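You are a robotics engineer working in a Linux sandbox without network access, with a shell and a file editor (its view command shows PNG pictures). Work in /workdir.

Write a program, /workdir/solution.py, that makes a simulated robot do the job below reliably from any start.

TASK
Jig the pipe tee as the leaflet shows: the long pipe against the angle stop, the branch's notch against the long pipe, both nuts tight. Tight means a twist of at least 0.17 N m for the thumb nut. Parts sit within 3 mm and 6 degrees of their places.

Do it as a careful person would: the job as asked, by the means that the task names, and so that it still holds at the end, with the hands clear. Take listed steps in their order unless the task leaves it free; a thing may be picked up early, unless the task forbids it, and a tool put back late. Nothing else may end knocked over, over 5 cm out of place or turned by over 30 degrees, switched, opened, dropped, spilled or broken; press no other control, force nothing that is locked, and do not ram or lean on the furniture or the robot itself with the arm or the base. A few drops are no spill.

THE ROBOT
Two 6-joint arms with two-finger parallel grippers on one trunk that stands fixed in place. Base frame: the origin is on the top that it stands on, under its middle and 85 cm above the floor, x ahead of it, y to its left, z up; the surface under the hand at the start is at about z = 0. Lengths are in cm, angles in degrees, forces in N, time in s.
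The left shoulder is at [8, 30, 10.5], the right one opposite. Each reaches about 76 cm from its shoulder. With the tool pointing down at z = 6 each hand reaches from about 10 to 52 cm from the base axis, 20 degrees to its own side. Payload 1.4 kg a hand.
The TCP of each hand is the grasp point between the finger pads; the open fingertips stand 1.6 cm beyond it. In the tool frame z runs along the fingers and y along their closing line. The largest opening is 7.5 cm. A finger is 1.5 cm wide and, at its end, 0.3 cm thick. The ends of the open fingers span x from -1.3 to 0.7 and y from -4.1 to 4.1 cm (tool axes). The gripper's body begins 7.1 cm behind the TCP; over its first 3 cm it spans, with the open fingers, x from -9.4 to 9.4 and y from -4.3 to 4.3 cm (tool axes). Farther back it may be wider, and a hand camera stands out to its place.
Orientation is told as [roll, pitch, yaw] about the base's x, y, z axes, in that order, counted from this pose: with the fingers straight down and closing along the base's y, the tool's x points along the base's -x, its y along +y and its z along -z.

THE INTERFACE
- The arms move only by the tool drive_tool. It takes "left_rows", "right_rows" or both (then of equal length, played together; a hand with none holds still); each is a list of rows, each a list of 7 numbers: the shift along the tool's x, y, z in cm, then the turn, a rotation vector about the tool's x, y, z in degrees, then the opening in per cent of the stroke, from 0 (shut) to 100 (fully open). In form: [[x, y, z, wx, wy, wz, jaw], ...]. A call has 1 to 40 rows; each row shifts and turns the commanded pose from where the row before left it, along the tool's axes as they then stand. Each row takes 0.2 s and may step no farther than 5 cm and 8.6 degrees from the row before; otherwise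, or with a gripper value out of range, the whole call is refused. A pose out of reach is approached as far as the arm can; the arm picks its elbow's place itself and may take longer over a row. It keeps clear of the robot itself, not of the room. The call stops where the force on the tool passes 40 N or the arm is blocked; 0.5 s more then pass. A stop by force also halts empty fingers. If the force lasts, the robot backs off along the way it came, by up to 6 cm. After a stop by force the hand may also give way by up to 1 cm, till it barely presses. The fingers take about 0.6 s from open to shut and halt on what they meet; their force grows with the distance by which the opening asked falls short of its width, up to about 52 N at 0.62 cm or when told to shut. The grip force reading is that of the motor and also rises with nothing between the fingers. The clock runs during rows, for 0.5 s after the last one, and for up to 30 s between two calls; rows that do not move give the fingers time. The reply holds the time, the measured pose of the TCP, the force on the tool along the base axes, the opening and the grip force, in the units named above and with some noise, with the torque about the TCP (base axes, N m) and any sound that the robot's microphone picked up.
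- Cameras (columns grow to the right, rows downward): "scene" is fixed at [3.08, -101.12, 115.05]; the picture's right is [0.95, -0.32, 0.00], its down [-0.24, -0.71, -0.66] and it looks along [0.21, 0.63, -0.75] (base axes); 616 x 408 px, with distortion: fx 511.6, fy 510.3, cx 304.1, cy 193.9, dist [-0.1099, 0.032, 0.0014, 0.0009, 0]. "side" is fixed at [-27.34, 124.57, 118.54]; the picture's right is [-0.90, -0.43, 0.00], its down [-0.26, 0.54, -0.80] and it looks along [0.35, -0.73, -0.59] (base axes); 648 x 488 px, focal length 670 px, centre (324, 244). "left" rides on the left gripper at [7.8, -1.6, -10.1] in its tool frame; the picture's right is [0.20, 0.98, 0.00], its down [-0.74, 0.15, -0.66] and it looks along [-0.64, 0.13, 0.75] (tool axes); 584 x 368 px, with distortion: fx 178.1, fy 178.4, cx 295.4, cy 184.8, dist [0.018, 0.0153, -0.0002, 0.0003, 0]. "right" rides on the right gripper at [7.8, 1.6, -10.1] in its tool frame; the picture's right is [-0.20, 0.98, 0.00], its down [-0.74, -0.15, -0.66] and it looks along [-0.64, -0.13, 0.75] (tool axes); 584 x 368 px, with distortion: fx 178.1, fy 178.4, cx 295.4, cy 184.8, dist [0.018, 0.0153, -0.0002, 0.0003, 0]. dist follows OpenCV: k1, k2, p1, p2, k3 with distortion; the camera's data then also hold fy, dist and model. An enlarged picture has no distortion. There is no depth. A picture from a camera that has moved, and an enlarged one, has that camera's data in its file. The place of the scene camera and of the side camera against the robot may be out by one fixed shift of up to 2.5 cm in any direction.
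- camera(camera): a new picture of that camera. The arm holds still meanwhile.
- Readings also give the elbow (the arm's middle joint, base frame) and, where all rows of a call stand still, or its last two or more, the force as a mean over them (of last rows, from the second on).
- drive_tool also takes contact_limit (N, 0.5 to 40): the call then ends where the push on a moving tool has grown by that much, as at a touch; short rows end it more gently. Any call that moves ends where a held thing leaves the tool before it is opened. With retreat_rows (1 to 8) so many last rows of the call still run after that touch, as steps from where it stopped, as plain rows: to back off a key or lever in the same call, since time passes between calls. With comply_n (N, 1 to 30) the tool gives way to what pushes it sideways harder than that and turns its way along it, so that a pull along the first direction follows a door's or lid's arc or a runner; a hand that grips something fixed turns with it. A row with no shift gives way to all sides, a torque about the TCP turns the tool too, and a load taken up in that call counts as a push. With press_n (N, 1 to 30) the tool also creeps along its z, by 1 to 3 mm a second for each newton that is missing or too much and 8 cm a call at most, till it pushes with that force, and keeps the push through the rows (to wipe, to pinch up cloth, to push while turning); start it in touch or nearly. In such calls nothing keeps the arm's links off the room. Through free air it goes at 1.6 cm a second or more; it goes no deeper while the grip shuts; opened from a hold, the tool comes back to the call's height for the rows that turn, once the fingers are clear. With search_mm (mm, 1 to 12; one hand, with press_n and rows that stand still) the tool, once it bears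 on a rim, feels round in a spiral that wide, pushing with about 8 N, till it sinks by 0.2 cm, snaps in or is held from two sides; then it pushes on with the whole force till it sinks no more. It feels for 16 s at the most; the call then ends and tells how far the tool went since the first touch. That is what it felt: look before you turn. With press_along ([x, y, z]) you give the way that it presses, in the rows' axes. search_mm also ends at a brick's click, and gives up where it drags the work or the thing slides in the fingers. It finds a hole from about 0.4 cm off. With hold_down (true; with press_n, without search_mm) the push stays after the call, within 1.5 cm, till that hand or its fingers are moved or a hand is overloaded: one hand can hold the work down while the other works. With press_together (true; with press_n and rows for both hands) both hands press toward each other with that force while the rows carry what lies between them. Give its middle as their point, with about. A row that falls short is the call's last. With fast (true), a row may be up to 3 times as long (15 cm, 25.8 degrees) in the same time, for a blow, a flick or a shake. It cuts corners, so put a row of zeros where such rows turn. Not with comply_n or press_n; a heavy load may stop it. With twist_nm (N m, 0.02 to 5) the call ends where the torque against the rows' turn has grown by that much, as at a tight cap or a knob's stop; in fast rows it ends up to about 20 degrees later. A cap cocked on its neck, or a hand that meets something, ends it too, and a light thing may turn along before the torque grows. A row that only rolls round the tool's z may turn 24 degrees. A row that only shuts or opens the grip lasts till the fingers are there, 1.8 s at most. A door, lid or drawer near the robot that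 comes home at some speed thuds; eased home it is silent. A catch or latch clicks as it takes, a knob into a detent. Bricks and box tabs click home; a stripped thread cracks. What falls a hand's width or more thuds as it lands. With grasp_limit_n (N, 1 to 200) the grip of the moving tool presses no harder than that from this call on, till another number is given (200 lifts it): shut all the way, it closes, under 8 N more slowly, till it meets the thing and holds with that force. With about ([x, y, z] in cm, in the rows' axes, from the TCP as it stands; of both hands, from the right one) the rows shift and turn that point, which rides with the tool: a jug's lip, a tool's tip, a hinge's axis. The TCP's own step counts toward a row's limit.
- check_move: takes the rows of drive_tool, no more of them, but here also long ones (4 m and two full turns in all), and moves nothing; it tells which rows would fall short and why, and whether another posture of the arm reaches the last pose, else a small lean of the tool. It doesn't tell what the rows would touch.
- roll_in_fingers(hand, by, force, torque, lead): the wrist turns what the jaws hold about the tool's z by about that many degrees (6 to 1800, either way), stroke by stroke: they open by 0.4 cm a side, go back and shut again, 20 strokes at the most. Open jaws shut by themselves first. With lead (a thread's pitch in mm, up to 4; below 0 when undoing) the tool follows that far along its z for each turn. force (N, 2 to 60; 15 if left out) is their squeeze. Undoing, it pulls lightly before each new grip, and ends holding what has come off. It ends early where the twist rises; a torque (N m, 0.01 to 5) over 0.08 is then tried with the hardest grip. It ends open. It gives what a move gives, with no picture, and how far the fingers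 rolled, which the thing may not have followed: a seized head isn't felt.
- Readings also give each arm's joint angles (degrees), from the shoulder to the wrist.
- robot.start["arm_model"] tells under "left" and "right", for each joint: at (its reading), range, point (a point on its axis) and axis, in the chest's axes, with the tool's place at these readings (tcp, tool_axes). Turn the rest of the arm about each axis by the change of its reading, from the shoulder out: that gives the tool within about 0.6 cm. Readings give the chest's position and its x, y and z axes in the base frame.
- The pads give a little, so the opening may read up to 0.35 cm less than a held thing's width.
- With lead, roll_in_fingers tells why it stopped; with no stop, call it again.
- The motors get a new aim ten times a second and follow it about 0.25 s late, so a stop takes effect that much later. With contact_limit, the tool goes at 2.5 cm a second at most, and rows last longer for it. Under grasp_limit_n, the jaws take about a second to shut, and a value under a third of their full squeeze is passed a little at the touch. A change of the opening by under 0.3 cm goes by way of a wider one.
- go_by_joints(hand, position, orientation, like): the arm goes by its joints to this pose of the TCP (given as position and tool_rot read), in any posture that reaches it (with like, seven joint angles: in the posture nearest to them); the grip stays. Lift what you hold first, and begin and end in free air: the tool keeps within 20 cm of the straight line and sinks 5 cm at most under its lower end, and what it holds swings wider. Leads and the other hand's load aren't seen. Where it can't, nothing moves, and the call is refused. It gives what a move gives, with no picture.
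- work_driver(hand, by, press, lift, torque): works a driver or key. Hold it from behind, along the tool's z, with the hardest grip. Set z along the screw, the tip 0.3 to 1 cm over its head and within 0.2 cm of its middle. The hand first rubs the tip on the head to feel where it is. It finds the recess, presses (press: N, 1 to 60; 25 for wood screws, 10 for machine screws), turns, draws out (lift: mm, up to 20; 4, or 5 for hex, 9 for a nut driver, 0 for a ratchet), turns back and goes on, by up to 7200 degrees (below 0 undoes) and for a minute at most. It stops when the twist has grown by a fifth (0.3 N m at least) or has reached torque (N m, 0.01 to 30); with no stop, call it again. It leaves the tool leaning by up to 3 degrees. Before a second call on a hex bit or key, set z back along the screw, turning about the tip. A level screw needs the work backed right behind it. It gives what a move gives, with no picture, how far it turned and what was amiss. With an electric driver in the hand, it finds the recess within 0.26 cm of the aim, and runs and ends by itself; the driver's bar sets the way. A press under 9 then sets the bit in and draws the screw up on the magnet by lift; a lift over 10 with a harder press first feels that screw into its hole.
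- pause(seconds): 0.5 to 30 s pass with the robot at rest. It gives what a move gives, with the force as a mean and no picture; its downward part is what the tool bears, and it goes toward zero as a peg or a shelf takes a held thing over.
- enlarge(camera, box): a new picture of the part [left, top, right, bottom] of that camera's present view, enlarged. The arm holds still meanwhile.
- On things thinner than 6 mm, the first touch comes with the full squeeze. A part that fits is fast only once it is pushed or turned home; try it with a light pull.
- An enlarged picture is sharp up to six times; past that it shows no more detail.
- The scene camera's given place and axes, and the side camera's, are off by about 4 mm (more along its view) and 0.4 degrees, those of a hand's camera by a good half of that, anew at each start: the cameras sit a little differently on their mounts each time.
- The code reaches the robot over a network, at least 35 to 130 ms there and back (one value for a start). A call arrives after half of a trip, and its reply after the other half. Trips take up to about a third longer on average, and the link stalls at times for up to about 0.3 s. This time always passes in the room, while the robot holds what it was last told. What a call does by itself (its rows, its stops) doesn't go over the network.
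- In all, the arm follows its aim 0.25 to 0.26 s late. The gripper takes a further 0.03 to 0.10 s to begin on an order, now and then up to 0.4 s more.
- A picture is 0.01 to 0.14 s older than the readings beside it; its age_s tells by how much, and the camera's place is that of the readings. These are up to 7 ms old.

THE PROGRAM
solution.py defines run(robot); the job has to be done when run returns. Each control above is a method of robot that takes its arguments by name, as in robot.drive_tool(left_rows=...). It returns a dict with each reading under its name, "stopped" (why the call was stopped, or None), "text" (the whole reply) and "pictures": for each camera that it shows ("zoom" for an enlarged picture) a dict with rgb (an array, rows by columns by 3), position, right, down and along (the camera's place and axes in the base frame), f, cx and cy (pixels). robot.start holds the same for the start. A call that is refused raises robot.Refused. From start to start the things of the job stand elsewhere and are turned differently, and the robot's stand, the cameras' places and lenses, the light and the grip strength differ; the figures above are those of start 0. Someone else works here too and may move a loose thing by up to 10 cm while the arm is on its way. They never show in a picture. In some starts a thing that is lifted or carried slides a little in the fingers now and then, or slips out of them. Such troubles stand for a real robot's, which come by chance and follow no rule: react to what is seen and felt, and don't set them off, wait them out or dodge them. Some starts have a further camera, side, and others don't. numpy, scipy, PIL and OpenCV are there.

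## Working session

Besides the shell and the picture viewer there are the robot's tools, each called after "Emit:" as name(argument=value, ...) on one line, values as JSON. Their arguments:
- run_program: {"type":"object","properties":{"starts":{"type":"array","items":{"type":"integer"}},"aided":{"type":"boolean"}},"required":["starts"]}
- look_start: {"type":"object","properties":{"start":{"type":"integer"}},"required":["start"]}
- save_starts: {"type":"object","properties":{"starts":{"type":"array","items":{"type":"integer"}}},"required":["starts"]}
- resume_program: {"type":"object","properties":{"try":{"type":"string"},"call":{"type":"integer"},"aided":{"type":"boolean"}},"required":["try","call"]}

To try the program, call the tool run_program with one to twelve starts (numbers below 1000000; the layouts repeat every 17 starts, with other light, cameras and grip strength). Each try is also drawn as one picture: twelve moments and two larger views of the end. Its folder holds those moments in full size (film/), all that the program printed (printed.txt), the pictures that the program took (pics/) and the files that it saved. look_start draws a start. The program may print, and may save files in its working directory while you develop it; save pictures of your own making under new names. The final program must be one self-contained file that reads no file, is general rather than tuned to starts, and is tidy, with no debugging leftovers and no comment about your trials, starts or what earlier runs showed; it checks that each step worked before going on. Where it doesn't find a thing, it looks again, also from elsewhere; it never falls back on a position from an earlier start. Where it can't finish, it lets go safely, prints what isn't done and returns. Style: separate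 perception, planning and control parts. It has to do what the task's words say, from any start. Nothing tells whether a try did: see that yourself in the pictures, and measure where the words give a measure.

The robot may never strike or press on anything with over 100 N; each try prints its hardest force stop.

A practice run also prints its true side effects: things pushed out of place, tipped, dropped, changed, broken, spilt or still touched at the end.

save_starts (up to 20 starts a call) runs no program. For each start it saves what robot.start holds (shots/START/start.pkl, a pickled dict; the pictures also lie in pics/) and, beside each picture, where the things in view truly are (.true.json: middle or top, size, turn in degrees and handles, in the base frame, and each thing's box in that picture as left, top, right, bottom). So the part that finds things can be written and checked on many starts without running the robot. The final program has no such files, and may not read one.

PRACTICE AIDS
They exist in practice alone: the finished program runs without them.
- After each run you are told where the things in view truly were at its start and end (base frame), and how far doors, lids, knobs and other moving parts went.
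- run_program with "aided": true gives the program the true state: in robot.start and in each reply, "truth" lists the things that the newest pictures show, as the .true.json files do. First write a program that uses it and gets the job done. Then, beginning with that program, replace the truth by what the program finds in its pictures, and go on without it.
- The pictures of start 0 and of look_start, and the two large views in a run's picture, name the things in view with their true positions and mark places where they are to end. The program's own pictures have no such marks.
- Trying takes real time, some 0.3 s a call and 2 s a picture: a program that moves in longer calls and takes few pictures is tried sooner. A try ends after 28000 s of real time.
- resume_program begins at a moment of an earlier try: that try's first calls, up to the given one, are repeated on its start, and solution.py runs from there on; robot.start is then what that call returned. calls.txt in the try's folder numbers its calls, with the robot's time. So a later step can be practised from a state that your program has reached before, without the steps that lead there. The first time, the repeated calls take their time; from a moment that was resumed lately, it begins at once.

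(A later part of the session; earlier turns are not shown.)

```bash
cd /workdir && cat src/e_calibration.py src/f_search.py src/g_planning.py
```

```text
class Calibration:
    """Where an arm's tool and camera truly are for given readings, as learnt from its pictures of the plate.

    The unknowns: each joint's offset and its give under load, the camera's seat on the hand, and the arm's stand.
    """

    SIGMAS = np.r_[[3 * DEG] * 6, np.array([0.01, 0.3, 0.3, 0.6, 0.6, 0.01]) * DEG,
                   [0.2] * 3, [0.25 * DEG] * 3, 3.0, 3.0, 1.0, [0.3 * DEG] * 3]
    UNEXPLAINED = np.linalg.inv(prior_information((0.04, 0.04, 0.04, 0.12, 0.12, 0.12)))

    def __init__(self, kinematics):
        self.kinematics = kinematics
        self.values = np.zeros(len(self.SIGMAS))
        self.sightings = []
        self.local = np.eye(4)  # what the latest picture adds for poses near it

    def stand(self, values):
        base = frame(position=self.kinematics.base)
        return nudge(base, values[18:]) @ inverse(base)

    @property
    def base(self):
        return apply(self.stand(self.values), self.kinematics.base)

    @property
    def camera_seat(self):
        return nudge(np.eye(4), self.values[12:18])

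    def bend(self, joints, load):
        return self.values[:6] + self.values[6:12] * self.kinematics.torques(joints, load)

    def tool(self, joints, load):
        return self.local @ self.stand(self.values) @ self.kinematics.forward(joints + self.bend(joints, load))

    def joints(self, tools, load):
        """The joint readings that put the tool at these poses, and the degrees that each leaves to a limit."""
        true, reached = self.kinematics.solve(inverse(self.local @ self.stand(self.values)) @ tools)
        joints = true - self.bend(true - self.values[:6], load)
        return joints, np.where(reached, self.kinematics.margin(joints), -90.0)

    def learn(self, joints, load, seen, information):
        """Take in a sighting: the pose that the plate's picture gives for the tool with the camera's seat."""
        spread = np.linalg.inv(information + prior_information((3, 3, 3, 10, 10, 10)))
        weight = np.linalg.cholesky(np.linalg.inv(spread + self.UNEXPLAINED)).T
        self.sightings.append((joints, self.kinematics.torques(joints, load), seen, weight))
        readings, torques, poses, weights = (np.array(column) for column in zip(*self.sightings))

        def misses(scaled):
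            values = scaled * self.SIGMAS
            tools = self.stand(values) @ self.kinematics.forward(readings + values[:6] + values[6:12] * torques)
            return (weights @ difference(poses, tools @ nudge(np.eye(4), values[12:18]))[..., None])[..., 0]

        scaled = self.values / self.SIGMAS
        for turn in range(3):
            miss = misses(scaled)
            trust = (1 + (turn > 0) * np.sum(miss ** 2, 1, keepdims=True) / 40) ** -0.5
            slopes = np.array([((misses(scaled + 1e-4 * e) - miss) * trust).ravel() / 1e-4 for e in np.eye(len(scaled))])
            scaled -= np.linalg.solve(slopes @ slopes.T + np.eye(len(scaled)), slopes @ (miss * trust).ravel() + scaled)
        self.values, self.local = scaled * self.SIGMAS, np.eye(4)
        model = self.tool(joints, load) @ self.camera_seat
        rest = self.UNEXPLAINED @ np.linalg.solve(self.UNEXPLAINED + spread, difference(seen, model))
        self.local = nudge(model, rest) @ inverse(model)


class Map:
    """A level grid on which pictures are laid out as seen from above."""

    def __init__(self, low, high, z, cell):
        xs, ys = (np.arange(a, b, cell) for a, b in zip(low[:2], high[:2]))
        self.cell, self.points = cell, np.stack(np.meshgrid(xs, ys, [z], indexing="ij"), -1)[:, :, 0]

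    def kernel(self, reach):
        """The offsets (x, y, 0) of the cells around a cell."""
        steps = self.cell * np.arange(-int(reach / self.cell), int(reach / self.cell) + 1)
        return np.stack(np.meshgrid(steps, steps, [0], indexing="ij"), -1)[:, :, 0]

    def best(self, scores):
        index = np.unravel_index(np.argmax(scores), scores.shape)
        return scores[index], self.points[index]


def correlate(image, kernel):
    return cv2.filter2D(image.astype(np.float32), -1, kernel.astype(np.float32), borderType=cv2.BORDER_CONSTANT)


def guess_plate(view, low, high, yaws):
    """The best match (score, pose) for the plate's pattern of dark holes, with its middle within the bounds."""
    chart = Map(np.subtract(low, 20), np.add(high, 20), PLATE_HEIGHT, 0.3)
    bright, seen = view.sample("bright", chart.points)
    around = cv2.morphologyEx(bright, cv2.MORPH_CLOSE, cv2.getStructuringElement(cv2.MORPH_ELLIPSE, (9, 9)))
    spots = ramp(cv2.blur(around - bright, (3, 3)), 0.2, 0.7) * ramp(around, -1.7, -1.2) * seen
    spots = cv2.GaussianBlur(cv2.dilate(spots, np.ones((2, 2))), (0, 0), 1.0) - cv2.blur(spots, (17, 17))
    grid = lattice(PITCH * (np.arange(6) - 2.5), PITCH * (np.arange(8) - 3.5), [0])
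    weights = np.array([1.0 if tuple(at[:2]) in HOLES else -0.5 for at in grid])
    within = np.all((chart.points[..., :2] >= low[:2]) & (chart.points[..., :2] <= high[:2]), -1)
    best = (-np.inf, None)
    for yaw in yaws:
        kernel = np.zeros((151, 151))
        kernel[tuple(np.round(apply(spin(Z, yaw), grid)[:, :2] / chart.cell + 75).astype(int).T)] = weights
        score, point = chart.best(correlate(spots, kernel) * within)
        if score > best[0]:
            best = (score, moved(spin(Z, yaw), point))
    return best


def find_plate(view):
    """The plate as a fixed camera sees it, or None."""
    score, pose = guess_plate(view, (10, -70), (60, 70), np.arange(0, 360, 4))
    fit = fit_shape([view], PLATE, pose, "bright", prior_information((1, 1, 0.001, 0.001, 0.001, 3)), (1.0, 0.5))
    return fit.pose if score > 5 else None


def fit_plate(view, plate, tool, hiders, afresh):
    """Where the plate appears to a hand's camera; afresh, with no trust in the camera's pose."""
    starts, reaches = [plate], (0.5, 0.2, 0.1)
    if afresh:
        guesses, reaches = [], (1.2, 0.8, 0.5, 0.25, 0.1)
        yaw = np.arctan2(plate[1, 0], plate[0, 0]) / DEG
        for lean in lattice(np.arange(-7.5, 8, 3), np.arange(-7.5, 8, 3), [0]):
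            error = swung(np.eye(4), tool[:3, 3], rot(lean * DEG))
            score, pose = guess_plate(view.placed(error @ view.pose), plate[:2, 3] - 7, plate[:2, 3] + 7,
                                      yaw + np.arange(-6, 7, 3))
            guesses.append((score, inverse(error) @ pose))
        starts = [pose for score, pose in sorted(guesses, key=lambda guess: -guess[0])[:5]]
    prior = prior_information((0.8, 0.8, 0.8, 3, 3, 3))
    fits = [fit_shape([view], PLATE, start, "bright", prior, reaches, tool[:3, 3], hiders) for start in starts]
    return max(fits, key=lambda fit: fit.support)


def find_boards(views, low, high, cell=0.5):
    """The poses of the wooden boards that the views show within the bounds."""
    chart = Map(low, high, 1.8, cell)
    shares, seen = zip(*(view.sample("wood", chart.points) for view in views))
    count = np.sum(seen, 0)
    wood = (np.sum(np.multiply(shares, seen), 0) - 0.35 * count) / np.maximum(count, 1)
    boards = []
    while len(boards) < 3:
        offsets, guesses = chart.kernel(18), []
        for yaw in range(0, 180, 4):
            inside = np.all(np.abs(apply(spin(Z, -yaw), offsets)) < (10, 13, 1), -1)
            guesses.append((*chart.best(correlate(wood, inside / inside.sum())), yaw))
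        score, point, yaw = max(guesses, key=lambda guess: guess[0])
        if score < 0.12:
            break
        pose = moved(spin(Z, yaw), point)
        boards.append(pose)
        wood[np.all(np.abs(apply(inverse(pose), chart.points)) < (12, 15, 5), -1)] = -0.35
    return boards


def fit_board(views, board, hiders=()):
    prior = prior_information((1.5, 1.5, 0.3, 0.01, 0.01, 5))
    return fit_shape(views, BOARD, board, "wood", prior, (2.0, 1.2, 0.6, 0.3), hiders=hiders)


# ============================================================================
# Planning
# ============================================================================

def aimed(base, positions, tilt, roll=0.0, lean=0.0):
    """Tool poses that face away from an arm's base: tilted outward, leant sideways, rolled (degrees)."""
    positions = np.asarray(positions, float)
    heading = np.arctan2(positions[..., 1] - base[1], positions[..., 0] - base[0])
    turn = rotations(Z, heading) @ rotations(Y, -tilt * DEG) @ rotations(X, lean * DEG) @ rotations(Z, roll * DEG)
    return frame(turn @ TOOL_DOWN, positions)


class Space:
    """The room that one arm has to move in."""

    ROOMY = 2.0              # more clearance than this makes no difference
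    UNKNOWN_HEIGHT = 7.5     # loose things that have not been seen are taken to be lower than this
    FURNITURE_HEIGHT = 22.0  # and so is whatever stands close around the work area
    BORDER = 6.0             # how far the hand may stick out of the work area

    def __init__(self, scene, arm, without=None):
        self.arm = arm
        self.solids = scene.slabs() + scene.uprights(without or arm.held) + arm.obstacles()
        known = [slab.corners for slab in scene.slabs()] + [[part.middle for part in scene.parts]]
        known += [ring(12, 0, *one.calibration.base[:2]) for one in (arm, arm.partner)]
        self.bounds = ConvexHull(np.concatenate([points for points in known if len(points)])[:, :2]).equations

    def clearance(self, points, allowance):
        """For each row of points, the least room that any has beyond its allowance."""
        flat = points.reshape(-1, 3)
        room = np.minimum(flat[:, 2], self.ROOMY + 1)
        low, high = flat.min(0) - self.ROOMY - 1, flat.max(0) + self.ROOMY + 1
        for solid in self.solids:
            if np.all(solid.low < high) and np.all(solid.high > low):
                near = np.nonzero(flat[:, 2] < solid.high[2] + self.ROOMY + 1)[0]
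                for axis in (1, 0):
                    along = flat[near, axis]
                    near = near[(along > solid.low[axis] - self.ROOMY - 1) & (along < solid.high[axis] + self.ROOMY + 1)]
                room[near] = np.minimum(room[near], solid.distance(flat[near]))
        return np.minimum((room.reshape(points.shape[:-1]) - allowance).min(-1), self.ROOMY)

    def excursion(self, points):
        """For each row of points, how far the low ones stick out of the area in which the job's things stand."""
        beyond = (points[..., ::3, :2] @ self.bounds[:, :2].T + self.bounds[:, 2]).max(-1)
        return (beyond - 2 * np.maximum(points[..., ::3, 2] - self.FURNITURE_HEIGHT, 0)).max(-1)

    def arm_clearance(self, points, joints):
        """For each row of points, the room to the arm's own upper arm."""
        kinematics = self.arm.kinematics
        link = self.arm.calibration.stand(self.arm.calibration.values) @ kinematics.links(joints)[1]
        local = apply(inverse(link), np.zeros(3))[..., None, :] + points[..., ::3, :] @ link[..., :3, :3]
        shoulder, upper = kinematics.points[1], kinematics.points[2] - kinematics.points[1]
        along = np.clip((local - shoulder) @ upper / (upper @ upper), 0, 1)
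        return norm(local - shoulder - along[..., None] * upper).min(-1) - 5.5

    def room(self, tools, joints):
        """For the hand as it is, with what it holds, at each pose: its clearance, lowest height and excursion."""
        points, allowance = self.arm.outline()
        points = apply(tools, points)
        clearance = np.minimum(self.clearance(points, allowance), self.arm_clearance(points, joints))
        return clearance, points[..., 2].min(-1), self.excursion(points)


def tucked(arm, heading):
    """The tool's pose when the arm is drawn in, facing a heading."""
    return aimed(arm.calibration.base, arm.calibration.base * [1, 1, 0] + rot(heading * Z) @ [16, 0, 19], 8)


def raised(arm, tool, height):
    """Joint angles for the tool raised by a height, tilted outward as little as the wrist needs for that."""
    outward = unit((tool[:3, 3] - arm.calibration.base) * [1, 1, 0])
    top = moved(tool, height * Z)
    joints, margins = arm.solve(swung(top, top[:3, 3], rotations(np.cross(outward, Z), np.arange(0, 60, 2.5) * DEG)))
    return joints[np.argmax(np.minimum(margins, 3))]


def detours(arm, goal):
    """Lists of postures to go by on the way to a goal, the shortest ways first."""
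    heights = (0, 3, 6, 10, 15)
    ups = [{height: [raised(arm, tool, height)] if height else [] for height in heights} for tool in (arm.tool, goal)]
    for first, last in sorted(itertools.product(heights, repeat=2), key=sum):
        yield ups[0][first] + ups[1][last]
    random = np.random.default_rng(0)
    for first, last in random.choice(heights[1:], (80, 2)):
        middle = (ups[0][first][0] + ups[1][last][0]) / 2 + random.normal(0, (15, 12, 12, 12, 8, 50)) * DEG
        if arm.kinematics.margin(middle) > 3:
            yield ups[0][first] + [middle] + ups[1][last]


def plan_path(space, goal):
    """A row of tool poses from where the arm is to the goal that keeps clear of things, or the best that there is."""
    arm = space.arm
    end, margin = arm.solve(goal)
    if margin < 0:
        raise Trouble("a pose is out of reach")
    best = (-np.inf, None)
    for detour in detours(arm, goal):
        corners = [arm.joints, *detour, end]
        legs = [np.linspace(a, b, 40, endpoint=False) for a, b in zip(corners, corners[1:])]
        joints = paced(arm, np.r_[np.concatenate(legs), [end]])
        tools = arm.forward(joints)
        room, lowest, excursion = space.room(tools, joints)
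        away = [tools[:, :3, 3] - tools[i, :3, 3] for i in (0, -1)]
        needed = np.min([room[i] - 0.15 + 0.2 * norm(offset) for i, offset in zip((0, -1), away)], 0)
        floor = np.min([lowest[i] - 1.0 + 0.8 * norm(offset[:, :2]) for i, offset in zip((0, -1), away)], 0)
        spare = min((room - np.minimum(needed, 1.6)).min(), (lowest - np.minimum(floor, space.UNKNOWN_HEIGHT)).min(),
                    (max(space.BORDER, excursion[0], excursion[-1]) + 1 - excursion.max()) / 3)
        if spare > best[0]:
            best = (spare, tools)
        if spare >= 0:
            break
    if best[0] < 0:  # DEV
        note("path", best[0], arm.tool[:3, 3], goal[:3, 3])  # DEV
    if best[0] < -1.0:
        raise Trouble("no free path")
    return best[1]


def paced(arm, joints):
    """Postures along a dense path, one for each row of a move: within a row's limits, and slow at both ends."""
    tools = arm.forward(joints)
    distance, angle = gap(tools[1:], tools[:-1])
    rows = np.r_[0, np.cumsum(np.maximum(distance / 3.0, angle / 7.8) + 1e-6)]
    count = int(np.ceil(rows[-1])) + 2
    speeds = np.minimum(np.minimum(np.arange(count), np.arange(count)[::-1]) * 0.35 + 0.35, 1)
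    marks = np.r_[0, np.cumsum(speeds)] * rows[-1] / speeds.sum()
    return np.stack([np.interp(marks, rows, column) for column in joints.T], -1)


def plan_views(space, targets, count, seed=0, heights=(13, 20), taken=()):
    """Tool poses from which the hand's camera sees the target points well and from different sides."""
    arm, random = space.arm, np.random.default_rng(seed)
    size = 2500
    positions = targets.mean(0) + random.uniform(-24, 24, (size, 3))
    positions[:, 2] = random.uniform(*heights, size)
    tools = aimed(arm.calibration.base, positions, *random.uniform((-10, -100, -22), (35, 100, 22), (size, 3)).T)
    joints, margins = arm.solve(tools)
    tools, joints = tools[margins > 5], joints[margins > 5]
    cameras = tools @ arm.mount
    local = apply(inverse(cameras), targets)
    pixels = local[..., :2] / np.maximum(local[..., 2:], 0.05) * arm.view.focal + arm.view.centre
    height = cameras[:, None, 2, 3] - targets[:, 2]
    quality = arm.view.read(cv2.erode(arm.view.free(), np.ones((25, 25))), pixels) * (local[..., 2] > 2)
    quality = quality * np.sqrt(np.maximum(height, 0)) / norm(local) ** 1.5
    keep = np.argsort(-quality.sum(1))[:400]
    room, _, excursion = space.room(tools[keep], joints[keep])
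    fits = (room > 1.5) & (excursion < space.BORDER - 2)
    tools, joints, cameras, quality = (array[keep[fits]] for array in (tools, joints, cameras, quality))
    if not len(tools):
        return []
    need, chosen = np.ones_like(quality), []
    for eye in taken:
        need *= 1 - 0.8 * np.exp(-(norm(cameras[:, None, :3, 3] - eye) / 10) ** 2)
    for _ in range(count):
        best = np.argmax((quality * need).sum(1))
        chosen.append(best)
        apart = (norm(cameras[:, :3, 3] - cameras[best, :3, 3]) / 16) ** 2 + (norm(joints - joints[best]) / 2.0) ** 2
        need *= 1 - ramp(quality[best], 0, 0.7 * quality.max()) * (0.35 + 0.65 * np.exp(-apart))[:, None]
    order, at = [], arm.joints
    while chosen:
        order.append(min(chosen, key=lambda i: np.abs(joints[i] - at).max()))
        chosen.remove(order[-1])
        at = joints[order[-1]]
    return list(tools[order])
```

```bash
cd /workdir && cat src/i_control.py src/k_job.py; cat dev/fake.py; cat dev/summ2.py
```

```text
# ============================================================================
# Control
# ============================================================================

class Link:
    """The robot's controls, with the latest readings."""

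    def __init__(self, robot):
        self.robot, self.readings = robot, dict(robot.start)
        self.cameras = {name: picture for name, picture in robot.start["pictures"].items()}

    def call(self, control, **arguments):
        try:
            reply = getattr(self.robot, control)(**arguments)
        except self.robot.Refused as refusal:
            raise Trouble(f"{control} was refused: {refusal}") from None
        self.readings.update(reply)
        return reply

    def picture(self, camera, pose=None, points=None):
        """A new picture; with points, enlarged to the part that shows them from the camera's pose."""
        first = self.cameras[camera]
        size = np.array(first["rgb"].shape[1::-1])
        if points is not None:
            local = apply(inverse(told_pose(first) if pose is None else pose), points)
            local[:, 2] = np.maximum(local[:, 2], 0.3 * norm(local[:, :2]) + 0.1)
            distortion = np.array(first.get("dist", np.zeros(5)), float)
            pixels = cv2.projectPoints(local, np.zeros(3), np.zeros(3), camera_matrix(first), distortion)[0][:, 0]
            low, high = np.clip(pixels.min(0), 0, size), np.clip(pixels.max(0), 0, size)
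            extent = size * np.clip(((high - low) / size).max(), 0.17, 1)
            if extent[0] < 0.85 * size[0]:
                corner = np.clip((low + high - extent) / 2, 0, size - extent)
                box_ = [int(value) for value in np.r_[corner, corner + extent]]
                return self.call("enlarge", camera=camera, box=box_)["pictures"]["zoom"]
        return self.call("camera", camera=camera)["pictures"][camera]


class Arm:
    """One arm with its hand and camera. Poses are true poses in the world frame."""

    def __init__(self, link, hand):
        start = link.readings
        self.link, self.hand = link, hand
        self.kinematics = Kinematics(start["arm_model"][hand], np.array(start["chest position"]))
        self.calibration = Calibration(self.kinematics)
        self.mount = inverse(reading_pose(start, hand)) @ told_pose(link.cameras[hand])
        self.view = View(link.cameras[hand], self.mount, GRIPPER.solids(GRIPPER.STROKE))
        self.jaw = GRIPPER.STROKE  # the opening that is asked for
        self.partner, self.parked = None, False
        self.held = self.hold = None  # the part in the fingers, and its pose in the tool's frame

    def reading(self, name):
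        return np.array(self.link.readings[f"{self.hand}_{name}"])

    @property
    def load(self):
        return self.held.kind.mass if self.held else 0.0

    @property
    def joints(self):
        return self.kinematics.solve(reading_pose(self.link.readings, self.hand))[0]

    @property
    def tool(self):
        return self.forward(self.joints)

    @property
    def camera(self):
        return self.tool @ self.calibration.camera_seat @ self.mount

    def forward(self, joints):
        return self.calibration.tool(joints, self.load)

    def solve(self, tools):
        return self.calibration.joints(tools, self.load)

    def outline(self):
        """Points of the hand and of what it holds in the tool's frame, and the clearance that each needs."""
        if not self.held:
            return GRIPPER.points(self.jaw), GRIPPER.allowance
        skin = apply(self.hold, self.held.kind.shape.skin)
        return np.r_[GRIPPER.points(self.reading("opening")), skin], np.r_[GRIPPER.allowance, np.zeros(len(skin))]

    def obstacles(self):
        """The robot's own solids that this hand has to keep clear of."""
        other = self.partner
        pillars = [drum(4.5, 0, 13, *arm.calibration.base[:2]) for arm in (self, other)]
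        trunk = apply(self.calibration.stand(self.calibration.values), np.zeros(3))[:2]
        pillars += [drum(5.5, 0, 10, *trunk), drum(2.5, 10, 45, *trunk)]
        return pillars + [Solid(apply(other.tool, GRIPPER.points(GRIPPER.STROKE)[::7]))]

    def drive(self, tools, **options):
        """Move through the poses, one row each; tells why the move was stopped, if it was."""
        readings = self.kinematics.forward(np.r_[[self.joints], self.solve(np.asarray(tools))[0]])
        steps = difference(inverse(readings[:-1]) @ readings[1:], np.eye(4)) / [1, 1, 1, DEG, DEG, DEG]
        rows = np.c_[steps, np.full(len(steps), 100 * self.jaw / GRIPPER.STROKE)].tolist()
        for first in range(0, len(rows), 40):
            stopped = self.link.call("drive_tool", **{self.hand + "_rows": rows[first:first + 40]}, **options)["stopped"]
            if stopped:
                return stopped
        return None

    def line(self, goal, stride=1.5, **options):
        """Move straight to the goal, by at most stride a row."""
        start = self.tool
        twist = difference(goal, start)
        count = int(np.ceil(max(norm(twist[:3]) / stride, norm(twist[3:]) / (7 * DEG), 1e-3)))
        return self.drive([nudge(start, twist * (i + 1) / count) for i in range(count)], **options)

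    def heading(self, tool):
        x, y, _ = tool[:3, 3] - self.calibration.base
        return np.arctan2(y, x)

    def park(self, scene):
        """Draw the arm in and turn it aside, out of the way of the other arm and of the cameras."""
        if not self.parked:
            self.travel(scene, tucked(self, self.heading(self.tool)))
            self.travel(scene, tucked(self, np.sign(self.kinematics.base[1]) * 80 * DEG))
            self.parked = True

    def visit(self, scene, goal):
        """Go to a pose in the work area, with the other arm out of the way."""
        self.partner.park(scene)
        if self.parked:
            self.parked = False
            self.travel(scene, tucked(self, self.heading(goal)))
        self.travel(scene, goal)

    def travel(self, scene, goal):
        """Go to the goal through free air."""
        self.calibration.local = np.eye(4)
        for _ in range(2):
            stopped = self.drive(plan_path(Space(scene, self), goal)[1:])
            distance, angle = gap(self.tool, goal)
            if distance < 2 and angle < 5:
                return
        raise Trouble(f"the {self.hand} hand did not get to its goal ({stopped})")

    def open(self, opening):
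        self.jaw = float(np.clip(opening, 0, GRIPPER.STROKE))
        self.link.call("drive_tool", **{self.hand + "_rows": [[0] * 6 + [100 * self.jaw / GRIPPER.STROKE]]})

    def look(self, points=None):
        picture = self.link.picture(self.hand, self.camera, points)
        return View(picture, self.camera, [solid.at(self.tool) for solid in GRIPPER.solids(self.reading("opening"))])

    def sight_plate(self, scene, view):
        """Improve the calibration by a picture of the plate; gives the view with its camera's pose put right."""
        tool = self.tool @ self.calibration.camera_seat
        hiders = [solid for part in scene.parts if part is not self.held for solid in part.solids()]
        if self.held:
            hiders += [solid.at(self.tool @ self.hold) for solid in self.held.kind.shape.solids]
        known = len(self.calibration.sightings)
        fit = fit_plate(view, scene.plate, tool, hiders, afresh=known < 2)
        if fit.support < 0.65 and 2 <= known < 6:
            fit = fit_plate(view, scene.plate, tool, hiders, afresh=True)
        note("plate", self, view, fit)
        if fit.support < (0.6 if known < 6 else 0.45) or fit.count < (150 if known < 6 else 50):
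            return None
        self.calibration.learn(self.joints, self.load, scene.plate @ inverse(fit.pose) @ tool, fit.information)
        return view.placed(self.camera)


def note(*arguments):
    pass


# ============================================================================
# The job
# ============================================================================

class Job:
    def __init__(self, robot):
        self.link = Link(robot)
        self.arms = [Arm(self.link, hand) for hand in HANDS]
        self.arms[0].partner, self.arms[1].partner = self.arms[::-1]
        self.scene = Scene(shift(200, 0, PLATE_HEIGHT))

    def find_fixture(self):
        for camera in ("scene", "side"):
            if camera in self.link.cameras:
                view = View(self.link.picture(camera))
                note("fixed", camera, view)
                plate = find_plate(view)
                if plate is not None:
                    self.scene = Scene(plate)
                    self.scene.boards = find_boards([view], (0, -90), (70, 100))
                    return
        raise Trouble("the fixture plate is not to be seen")

    def calibrate(self, arm):
        targets = apply(self.scene.plate, np.c_[HOLES, np.zeros(len(HOLES))])
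        for seed in range(3):
            missing = 6 - len(arm.calibration.sightings)
            for tool in plan_views(Space(self.scene, arm), targets, missing, seed, (15, 20)):
                arm.visit(self.scene, tool)
                arm.sight_plate(self.scene, arm.look(apply(self.scene.plate, lattice((-12, 12), (-17, 17), [0]))))

    def survey(self, arm, centre, count):
        targets = centre * [1, 1, 0] + lattice(np.arange(-15, 16, 5), np.arange(-17.5, 18, 5), [2.5])
        views = []
        for tool in plan_views(Space(self.scene, arm), targets, count):
            arm.visit(self.scene, tool)
            views.append(arm.look(targets))
        return views
"""a kinematic stand-in for the robot, to catch plain bugs"""
import sys,os,pickle
sys.path[:0]=['/workdir/dev','/workdir']
from lib import *
class Fake:
    class Refused(Exception): pass
    def __init__(s,n):
        s.start=pickle.load(open(f'/workdir/shots/{n}/start.pkl','rb'));s.P={h:reading_pose(s.start,h) for h in HANDS};s.t=0;s.o={h:7.5 for h in HANDS}
    def drive_tool(s,**k):
        r={'stopped':None}
        for h in HANDS:
            for row in k.get(h+'_rows',[]):
                assert norm(row[:3])<=5 and norm(row[3:6])<=8.6,row
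                s.P[h]=s.P[h]@frame(rot(np.array(row[3:6])*DEG),row[:3]);s.t+=.2;s.o[h]=row[6]*.075
            r[h+'_position']=s.P[h][:3,3].tolist();r[h+'_tool_rot']=Rotation.from_matrix(s.P[h][:3,:3]@TOOL_DOWN).as_euler('xyz',degrees=True).tolist();r[h+'_opening']=s.o[h]
        s.t+=.6;r['time_s']=s.t;return r
    def camera(s,camera): return {'pictures':{camera:s.start['pictures'][camera]},'stopped':None}
    def enlarge(s,camera,box): return {'pictures':{'zoom':s.start['pictures'][camera]},'stopped':None}
if __name__=='__main__':
    os.makedirs('/tmp/fake',exist_ok=True);os.chdir('/tmp/fake');import solution;solution.run(Fake(int(sys.argv[1])));print(open('log.txt').read()[-2500:])
import json,glob,pickle
for s in range(17):
    th={}
    for c in ('scene','side','left','right'):
        for o in json.load(open(f'shots/{s}/pics/000_{c}.true.json'))['things']:
            key=(o['name'],str(o.get('centre',o.get('top'))))
            th[key]=o
    st=pickle.load(open(f'shots/{s}/start.pkl','rb'))
    print('start',s, 'L',st['left_position'],st['left_tool_rot'],'R',st['right_position'],st['right_tool_rot'], 'sh',st['arm_model']['left']['point'][1],st['arm_model']['right']['point'][1],st['chest position'])
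    d={}
    for k,o in sorted(th.items()):
        if o['name'] in('steel base plate','hollow metal block'): continue
        c=o.get('centre')
        if c is None or 'yaw' not in o: d.setdefault(o['name'],[]).append(str({a:b for a,b in o.items() if a not in('name','box')})); continue
        d.setdefault(o['name'],[]).append(f"({c[0]},{c[1]},{c[2]}|{o['yaw']:.0f}"+(f" t{o['tilt']}" if o['tilt'] not in (0,90) else '')+")")
    print('    '+'; '.join(k.split()[0]+k.split()[-1][:2]+' '+''.join(v) for k,v in d.items()))
```

```bash
cd /workdir && for s in 17 18 19 20 21 22 23 24 25; do echo "=== $s"; cut -c1-220 runs/008_start$s/log.txt | grep -v '^  File\|^    ' | head -40; done
```

```text
=== 17
[5 12s 20r] plate [31.52 -8.7   3.  ] [1. 0.] [array([31.5, 20.5]), array([ 31.5, -43. ])]
[8 21s 32r] plate left sup 0.82 n 404 [-1.53  0.48 -0.88] [ 0.57 -0.81 -1.96]
[10 24s 39r] plate left sup 0.79 n 483 [ 0.52  0.05 -0.2 ] [0.48 1.04 0.22]
[12 29s 45r] plate left sup 0.82 n 557 [0.42 0.15 0.17] [ 0.19 -0.01  0.16]
[15 36s 59r] plate left sup 0.71 n 536 [-0.35  0.08  0.41] [-0.13 -0.28  0.04]
[17 40s 63r] Traceback (most recent call last):
_all.Trouble: the left hand did not get to its goal (None)

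=== 18
[5 10s 17r] plate [32.07  8.6   3.  ] [ 1. -0.] [array([32. , 41.5]), array([ 30. , -28.5])]
[8 19s 30r] plate left sup 0.60 n 372 [-0.49 -2.32 -0.8 ] [ 0.81  2.22 -1.14]
[10 22s 36r] plate left sup 0.76 n 415 [-0.13  3.67 -0.98] [ 2.4   2.03 -1.17]
[12 29s 48r] plate left sup 0.73 n 564 [ 0.39 -0.13 -0.25] [ 0.53 -0.03 -0.44]
[14 33s 53r] plate left sup 0.81 n 506 [-0.02 -0.12  0.13] [-0.23  0.1  -0.09]
[16 36s 58r] plate left sup 0.81 n 516 [ 0.03 -0.03  0.  ] [-0.08 -0.17  0.2 ]
[18 39s 62r] plate left sup 0.85 n 244 [-0.05  0.06 -0.09] [ 0.35 -0.12  0.21]
[20 43s 69r] plate left sup 0.82 n 508 [-0.11 -0.04  0.03] [-0.15  0.01 -0.13]
[28 55s 88r] surveyed
[33 69s 105r] plate right sup 0.34 n 400 [-7.96  2.4   0.75] [-0.65 -9.07 -3.56]
[35 73s 110r] plate right sup 0.65 n 499 [ 0.13  2.4  -0.96] [-0.89 -0.08 -3.81]
[37 76s 116r] plate right sup 0.72 n 481 [0.07 0.37 0.18] [0.03 0.6  0.39]
[39 81s 122r] plate right sup 0.67 n 558 [-0.   -0.05 -0.37] [ 0.05 -0.06 -0.1 ]
[41 83s 126r] plate right sup 0.71 n 465 [-0.15 -0.06  0.13] [-0.05 -0.11 -0.17]
[43 86s 129r] plate right sup 0.75 n 424 [-0.08  0.01 -0.06] [-0.37 -0.42 -0.04]
[45 90s 135r] plate right sup 0.79 n 501 [-0.08  0.12  0.03] [ 0.19 -0.01  0.51]
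[53 104s 153r] surveyed
=== 19
[5 12s 16r] plate [31.51  0.97  3.  ] [-1.   -0.01] [array([31. , 28.5])]
[8 19s 27r] plate left sup 0.77 n 515 [-1.1  -0.31 -1.39] [2.43 3.52 0.97]
[10 23s 33r] plate left sup 0.78 n 462 [0.01 0.71 0.15] [0.81 0.08 0.26]
[12 27s 38r] plate left sup 0.66 n 552 [ 0.13 -0.25  0.02] [ 0.71  0.54 -0.48]
[14 30s 42r] plate left sup 0.80 n 440 [-0.14  0.15 -0.12] [-0.6  -0.58 -0.01]
[16 32s 47r] plate left sup 0.77 n 501 [ 0.06  0.05 -0.04] [ 0.08 -0.28  0.01]
[18 38s 53r] plate left sup 0.75 n 510 [-0.12  0.05 -0.06] [0.24 0.18 0.18]
[26 51s 71r] surveyed
[31 65s 87r] plate right sup 0.74 n 560 [-0.93  0.09 -0.02] [-1.8  -3.08  1.56]
[33 68s 92r] plate right sup 0.80 n 497 [-0.02  0.41 -0.49] [-0.47  0.46 -0.11]
[35 72s 97r] plate right sup 0.74 n 551 [-0.1  -0.29 -0.36] [-0.27 -0.16  0.01]
[37 76s 102r] plate right sup 0.79 n 425 [-0.2  -0.21  0.03] [-0.36 -0.65 -0.04]
[39 81s 108r] plate right sup 0.80 n 481 [-0.18  0.08 -0.02] [ 0.14 -0.02 -0.36]
[39 81s 108r] Traceback (most recent call last):
_all.Trouble: a pose is out of reach

=== 20
[5 12s 20r] plate [32.64 -9.31  3.  ] [1. 0.] [array([28.5, 19. ]), array([ 34.5, -44. ])]
[8 21s 35r] plate left sup 0.82 n 324 [-0.18 -0.05 -0.5 ] [ 0.06 -0.32 -0.26]
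[10 24s 43r] plate left sup 0.86 n 500 [ 0.52  0.03 -0.24] [0.75 0.34 0.17]
[12 28s 49r] plate left sup 0.80 n 530 [ 0.11 -0.01 -0.33] [ 0.81  0.26 -0.05]
[14 30s 57r] plate left sup 0.85 n 568 [ 0.13 -0.17  0.15] [-0.16  0.17 -0.12]
[16 33s 62r] plate left sup 0.87 n 449 [-0.13  0.14 -0.  ] [0.33 0.03 0.32]
[18 35s 66r] plate left sup 0.84 n 295 [-0.2  -0.09 -0.08] [ 0.47 -0.01 -0.2 ]
[27 48s 92r] surveyed
[32 62s 110r] plate right sup 0.80 n 445 [-0.08 -0.69 -0.27] [ 0.84  1.47 -0.31]
[34 66s 116r] plate right sup 0.81 n 507 [ 0.2  -0.04 -0.38] [-0.28  0.1   0.14]
[36 71s 124r] plate right sup 0.90 n 495 [-0.05  0.09  0.  ] [-0.25 -0.08  0.59]
[38 73s 127r] plate right sup 0.83 n 521 [ 0.01 -0.2  -0.11] [-0.17 -0.28  0.13]
[40 75s 131r] plate right sup 0.89 n 437 [-0.19 -0.01 -0.17] [-0.4  -0.37  0.11]
[42 79s 138r] plate right sup 0.81 n 571 [-0.05 -0.04 -0.09] [-0.23 -0.3   0.24]
[50 92s 157r] surveyed
=== 21
[6 12s 22r] plate [32.11 -8.74  3.  ] [ 1. -0.] [array([29., 25.]), array([ 31. , -41.5])]
[9 22s 35r] plate left sup 0.64 n 473 [-0.65  0.02 -0.39] [-1.15 -0.54 -1.55]
[11 25s 43r] plate left sup 0.68 n 486 [ 0.21  0.02 -0.5 ] [ 1.09  0.44 -0.17]
[13 29s 48r] plate left sup 0.65 n 534 [-0.07 -0.38  0.14] [ 0.13 -0.56 -0.04]
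[15 35s 59r] plate left sup 0.58 n 542 [ 0.11  0.04 -0.17] [-0.4  -0.76 -0.15]
[17 40s 64r] plate left sup 0.75 n 450 [-0.2  -0.14  0.1 ] [-0.03 -0.72  0.18]
[19 42s 70r] plate left sup 0.77 n 555 [ 0.31 -0.12  0.02] [-0.09  0.33 -0.25]
[21 46s 75r] plate left sup 0.72 n 454 [0.2  0.12 0.05] [0.02 0.07 0.25]
[29 58s 94r] surveyed
[29 58s 94r] Traceback (most recent call last):
_all.Trouble: a pose is out of reach

=== 22
[5 11s 20r] plate [32.97 19.68  3.  ] [ 1. -0.] [array([30.5, 49.5]), array([34., -9.])]
[8 19s 33r] plate left sup 0.82 n 366 [ 0.45 -0.9   0.65] [-0.99 -3.76  1.39]
[10 23s 41r] plate left sup 0.80 n 423 [-0.22 -0.51 -0.39] [ 0.71 -0.32  0.11]
[12 27s 49r] plate left sup 0.81 n 482 [ 0.15  0.02 -0.22] [0.4  0.07 0.29]
[14 29s 55r] plate left sup 0.85 n 507 [-0.09 -0.11  0.1 ] [-0.12 -0.16 -0.15]
[16 32s 59r] plate left sup 0.78 n 570 [ 0.33  0.35 -0.03] [ 0.14 -0.71 -0.4 ]
[18 35s 65r] plate left sup 0.75 n 548 [ 0.07  0.23 -0.27] [-0.81 -0.33  0.  ]
[26 48s 89r] surveyed
[26 48s 89r] Traceback (most recent call last):
_all.Trouble: a pose is out of reach

=== 23
[5 12s 20r] plate [33.34 -3.18  3.  ] [1. 0.] [array([33. , 26.5])]
[8 21s 36r] plate left sup 0.88 n 329 [0.71 0.74 0.28] [-1.06 -1.69  2.6 ]
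[10 25s 44r] plate left sup 0.89 n 403 [-0.54 -0.21 -0.4 ] [ 0.53 -0.08  0.13]
[12 28s 49r] plate left sup 0.89 n 496 [ 0.34  0.1  -0.04] [ 0.56 -0.18  0.35]
[14 31s 57r] plate left sup 0.79 n 548 [-0.05 -0.09 -0.51] [ 0.19  0.34 -0.05]
[16 36s 66r] plate left sup 0.88 n 443 [-0.15  0.15 -0.09] [ 0.11 -0.01  0.24]
[18 39s 73r] plate left sup 0.89 n 516 [ 0.01 -0.19  0.  ] [-0.18  0.29 -0.27]
[26 52s 97r] surveyed
[26 52s 98r] Traceback (most recent call last):
_all.Trouble: a pose is out of reach

=== 24
[6 10s 19r] plate [ 19.9  -68.83   3.  ] [1. 0.] [array([22.5, 40. ])]
[6 10s 19r] Traceback (most recent call last):
cv2.error: OpenCV(4.12.0) /io/opencv/modules/imgproc/src/imgwarp.cpp:1703: error: (-215:Assertion failed) !_map1.empty() in function 'remap'


=== 25
[5 12s 19r] plate [ 31.89 -19.19   3.  ] [1.   0.01] [array([30.5, 22. ])]
[8 21s 37r] plate left sup 0.67 n 511 [-1.09 -4.99 -0.57] [0.07 0.35 2.38]
[10 24s 45r] plate left sup 0.87 n 389 [ 0.22 -4.91  0.21] [ 0.17 -0.28  0.23]
[12 28s 54r] plate left sup 0.74 n 524 [-0.1  -4.5  -0.47] [0.84 0.08 0.3 ]
[14 33s 62r] plate left sup 0.83 n 510 [-0.61 -3.97  0.43] [ 0.28 -0.2   1.08]
[16 36s 68r] plate left sup 0.80 n 422 [ 0.06 -3.37  0.06] [ 0.87  0.31 -0.05]
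[18 39s 76r] plate left sup 0.80 n 496 [ 1.6  -2.72 -0.63] [ 2.92 -0.18  0.26]
[26 53s 100r] surveyed
[26 53s 100r] Traceback (most recent call last):
_all.Trouble: a pose is out of reach
```

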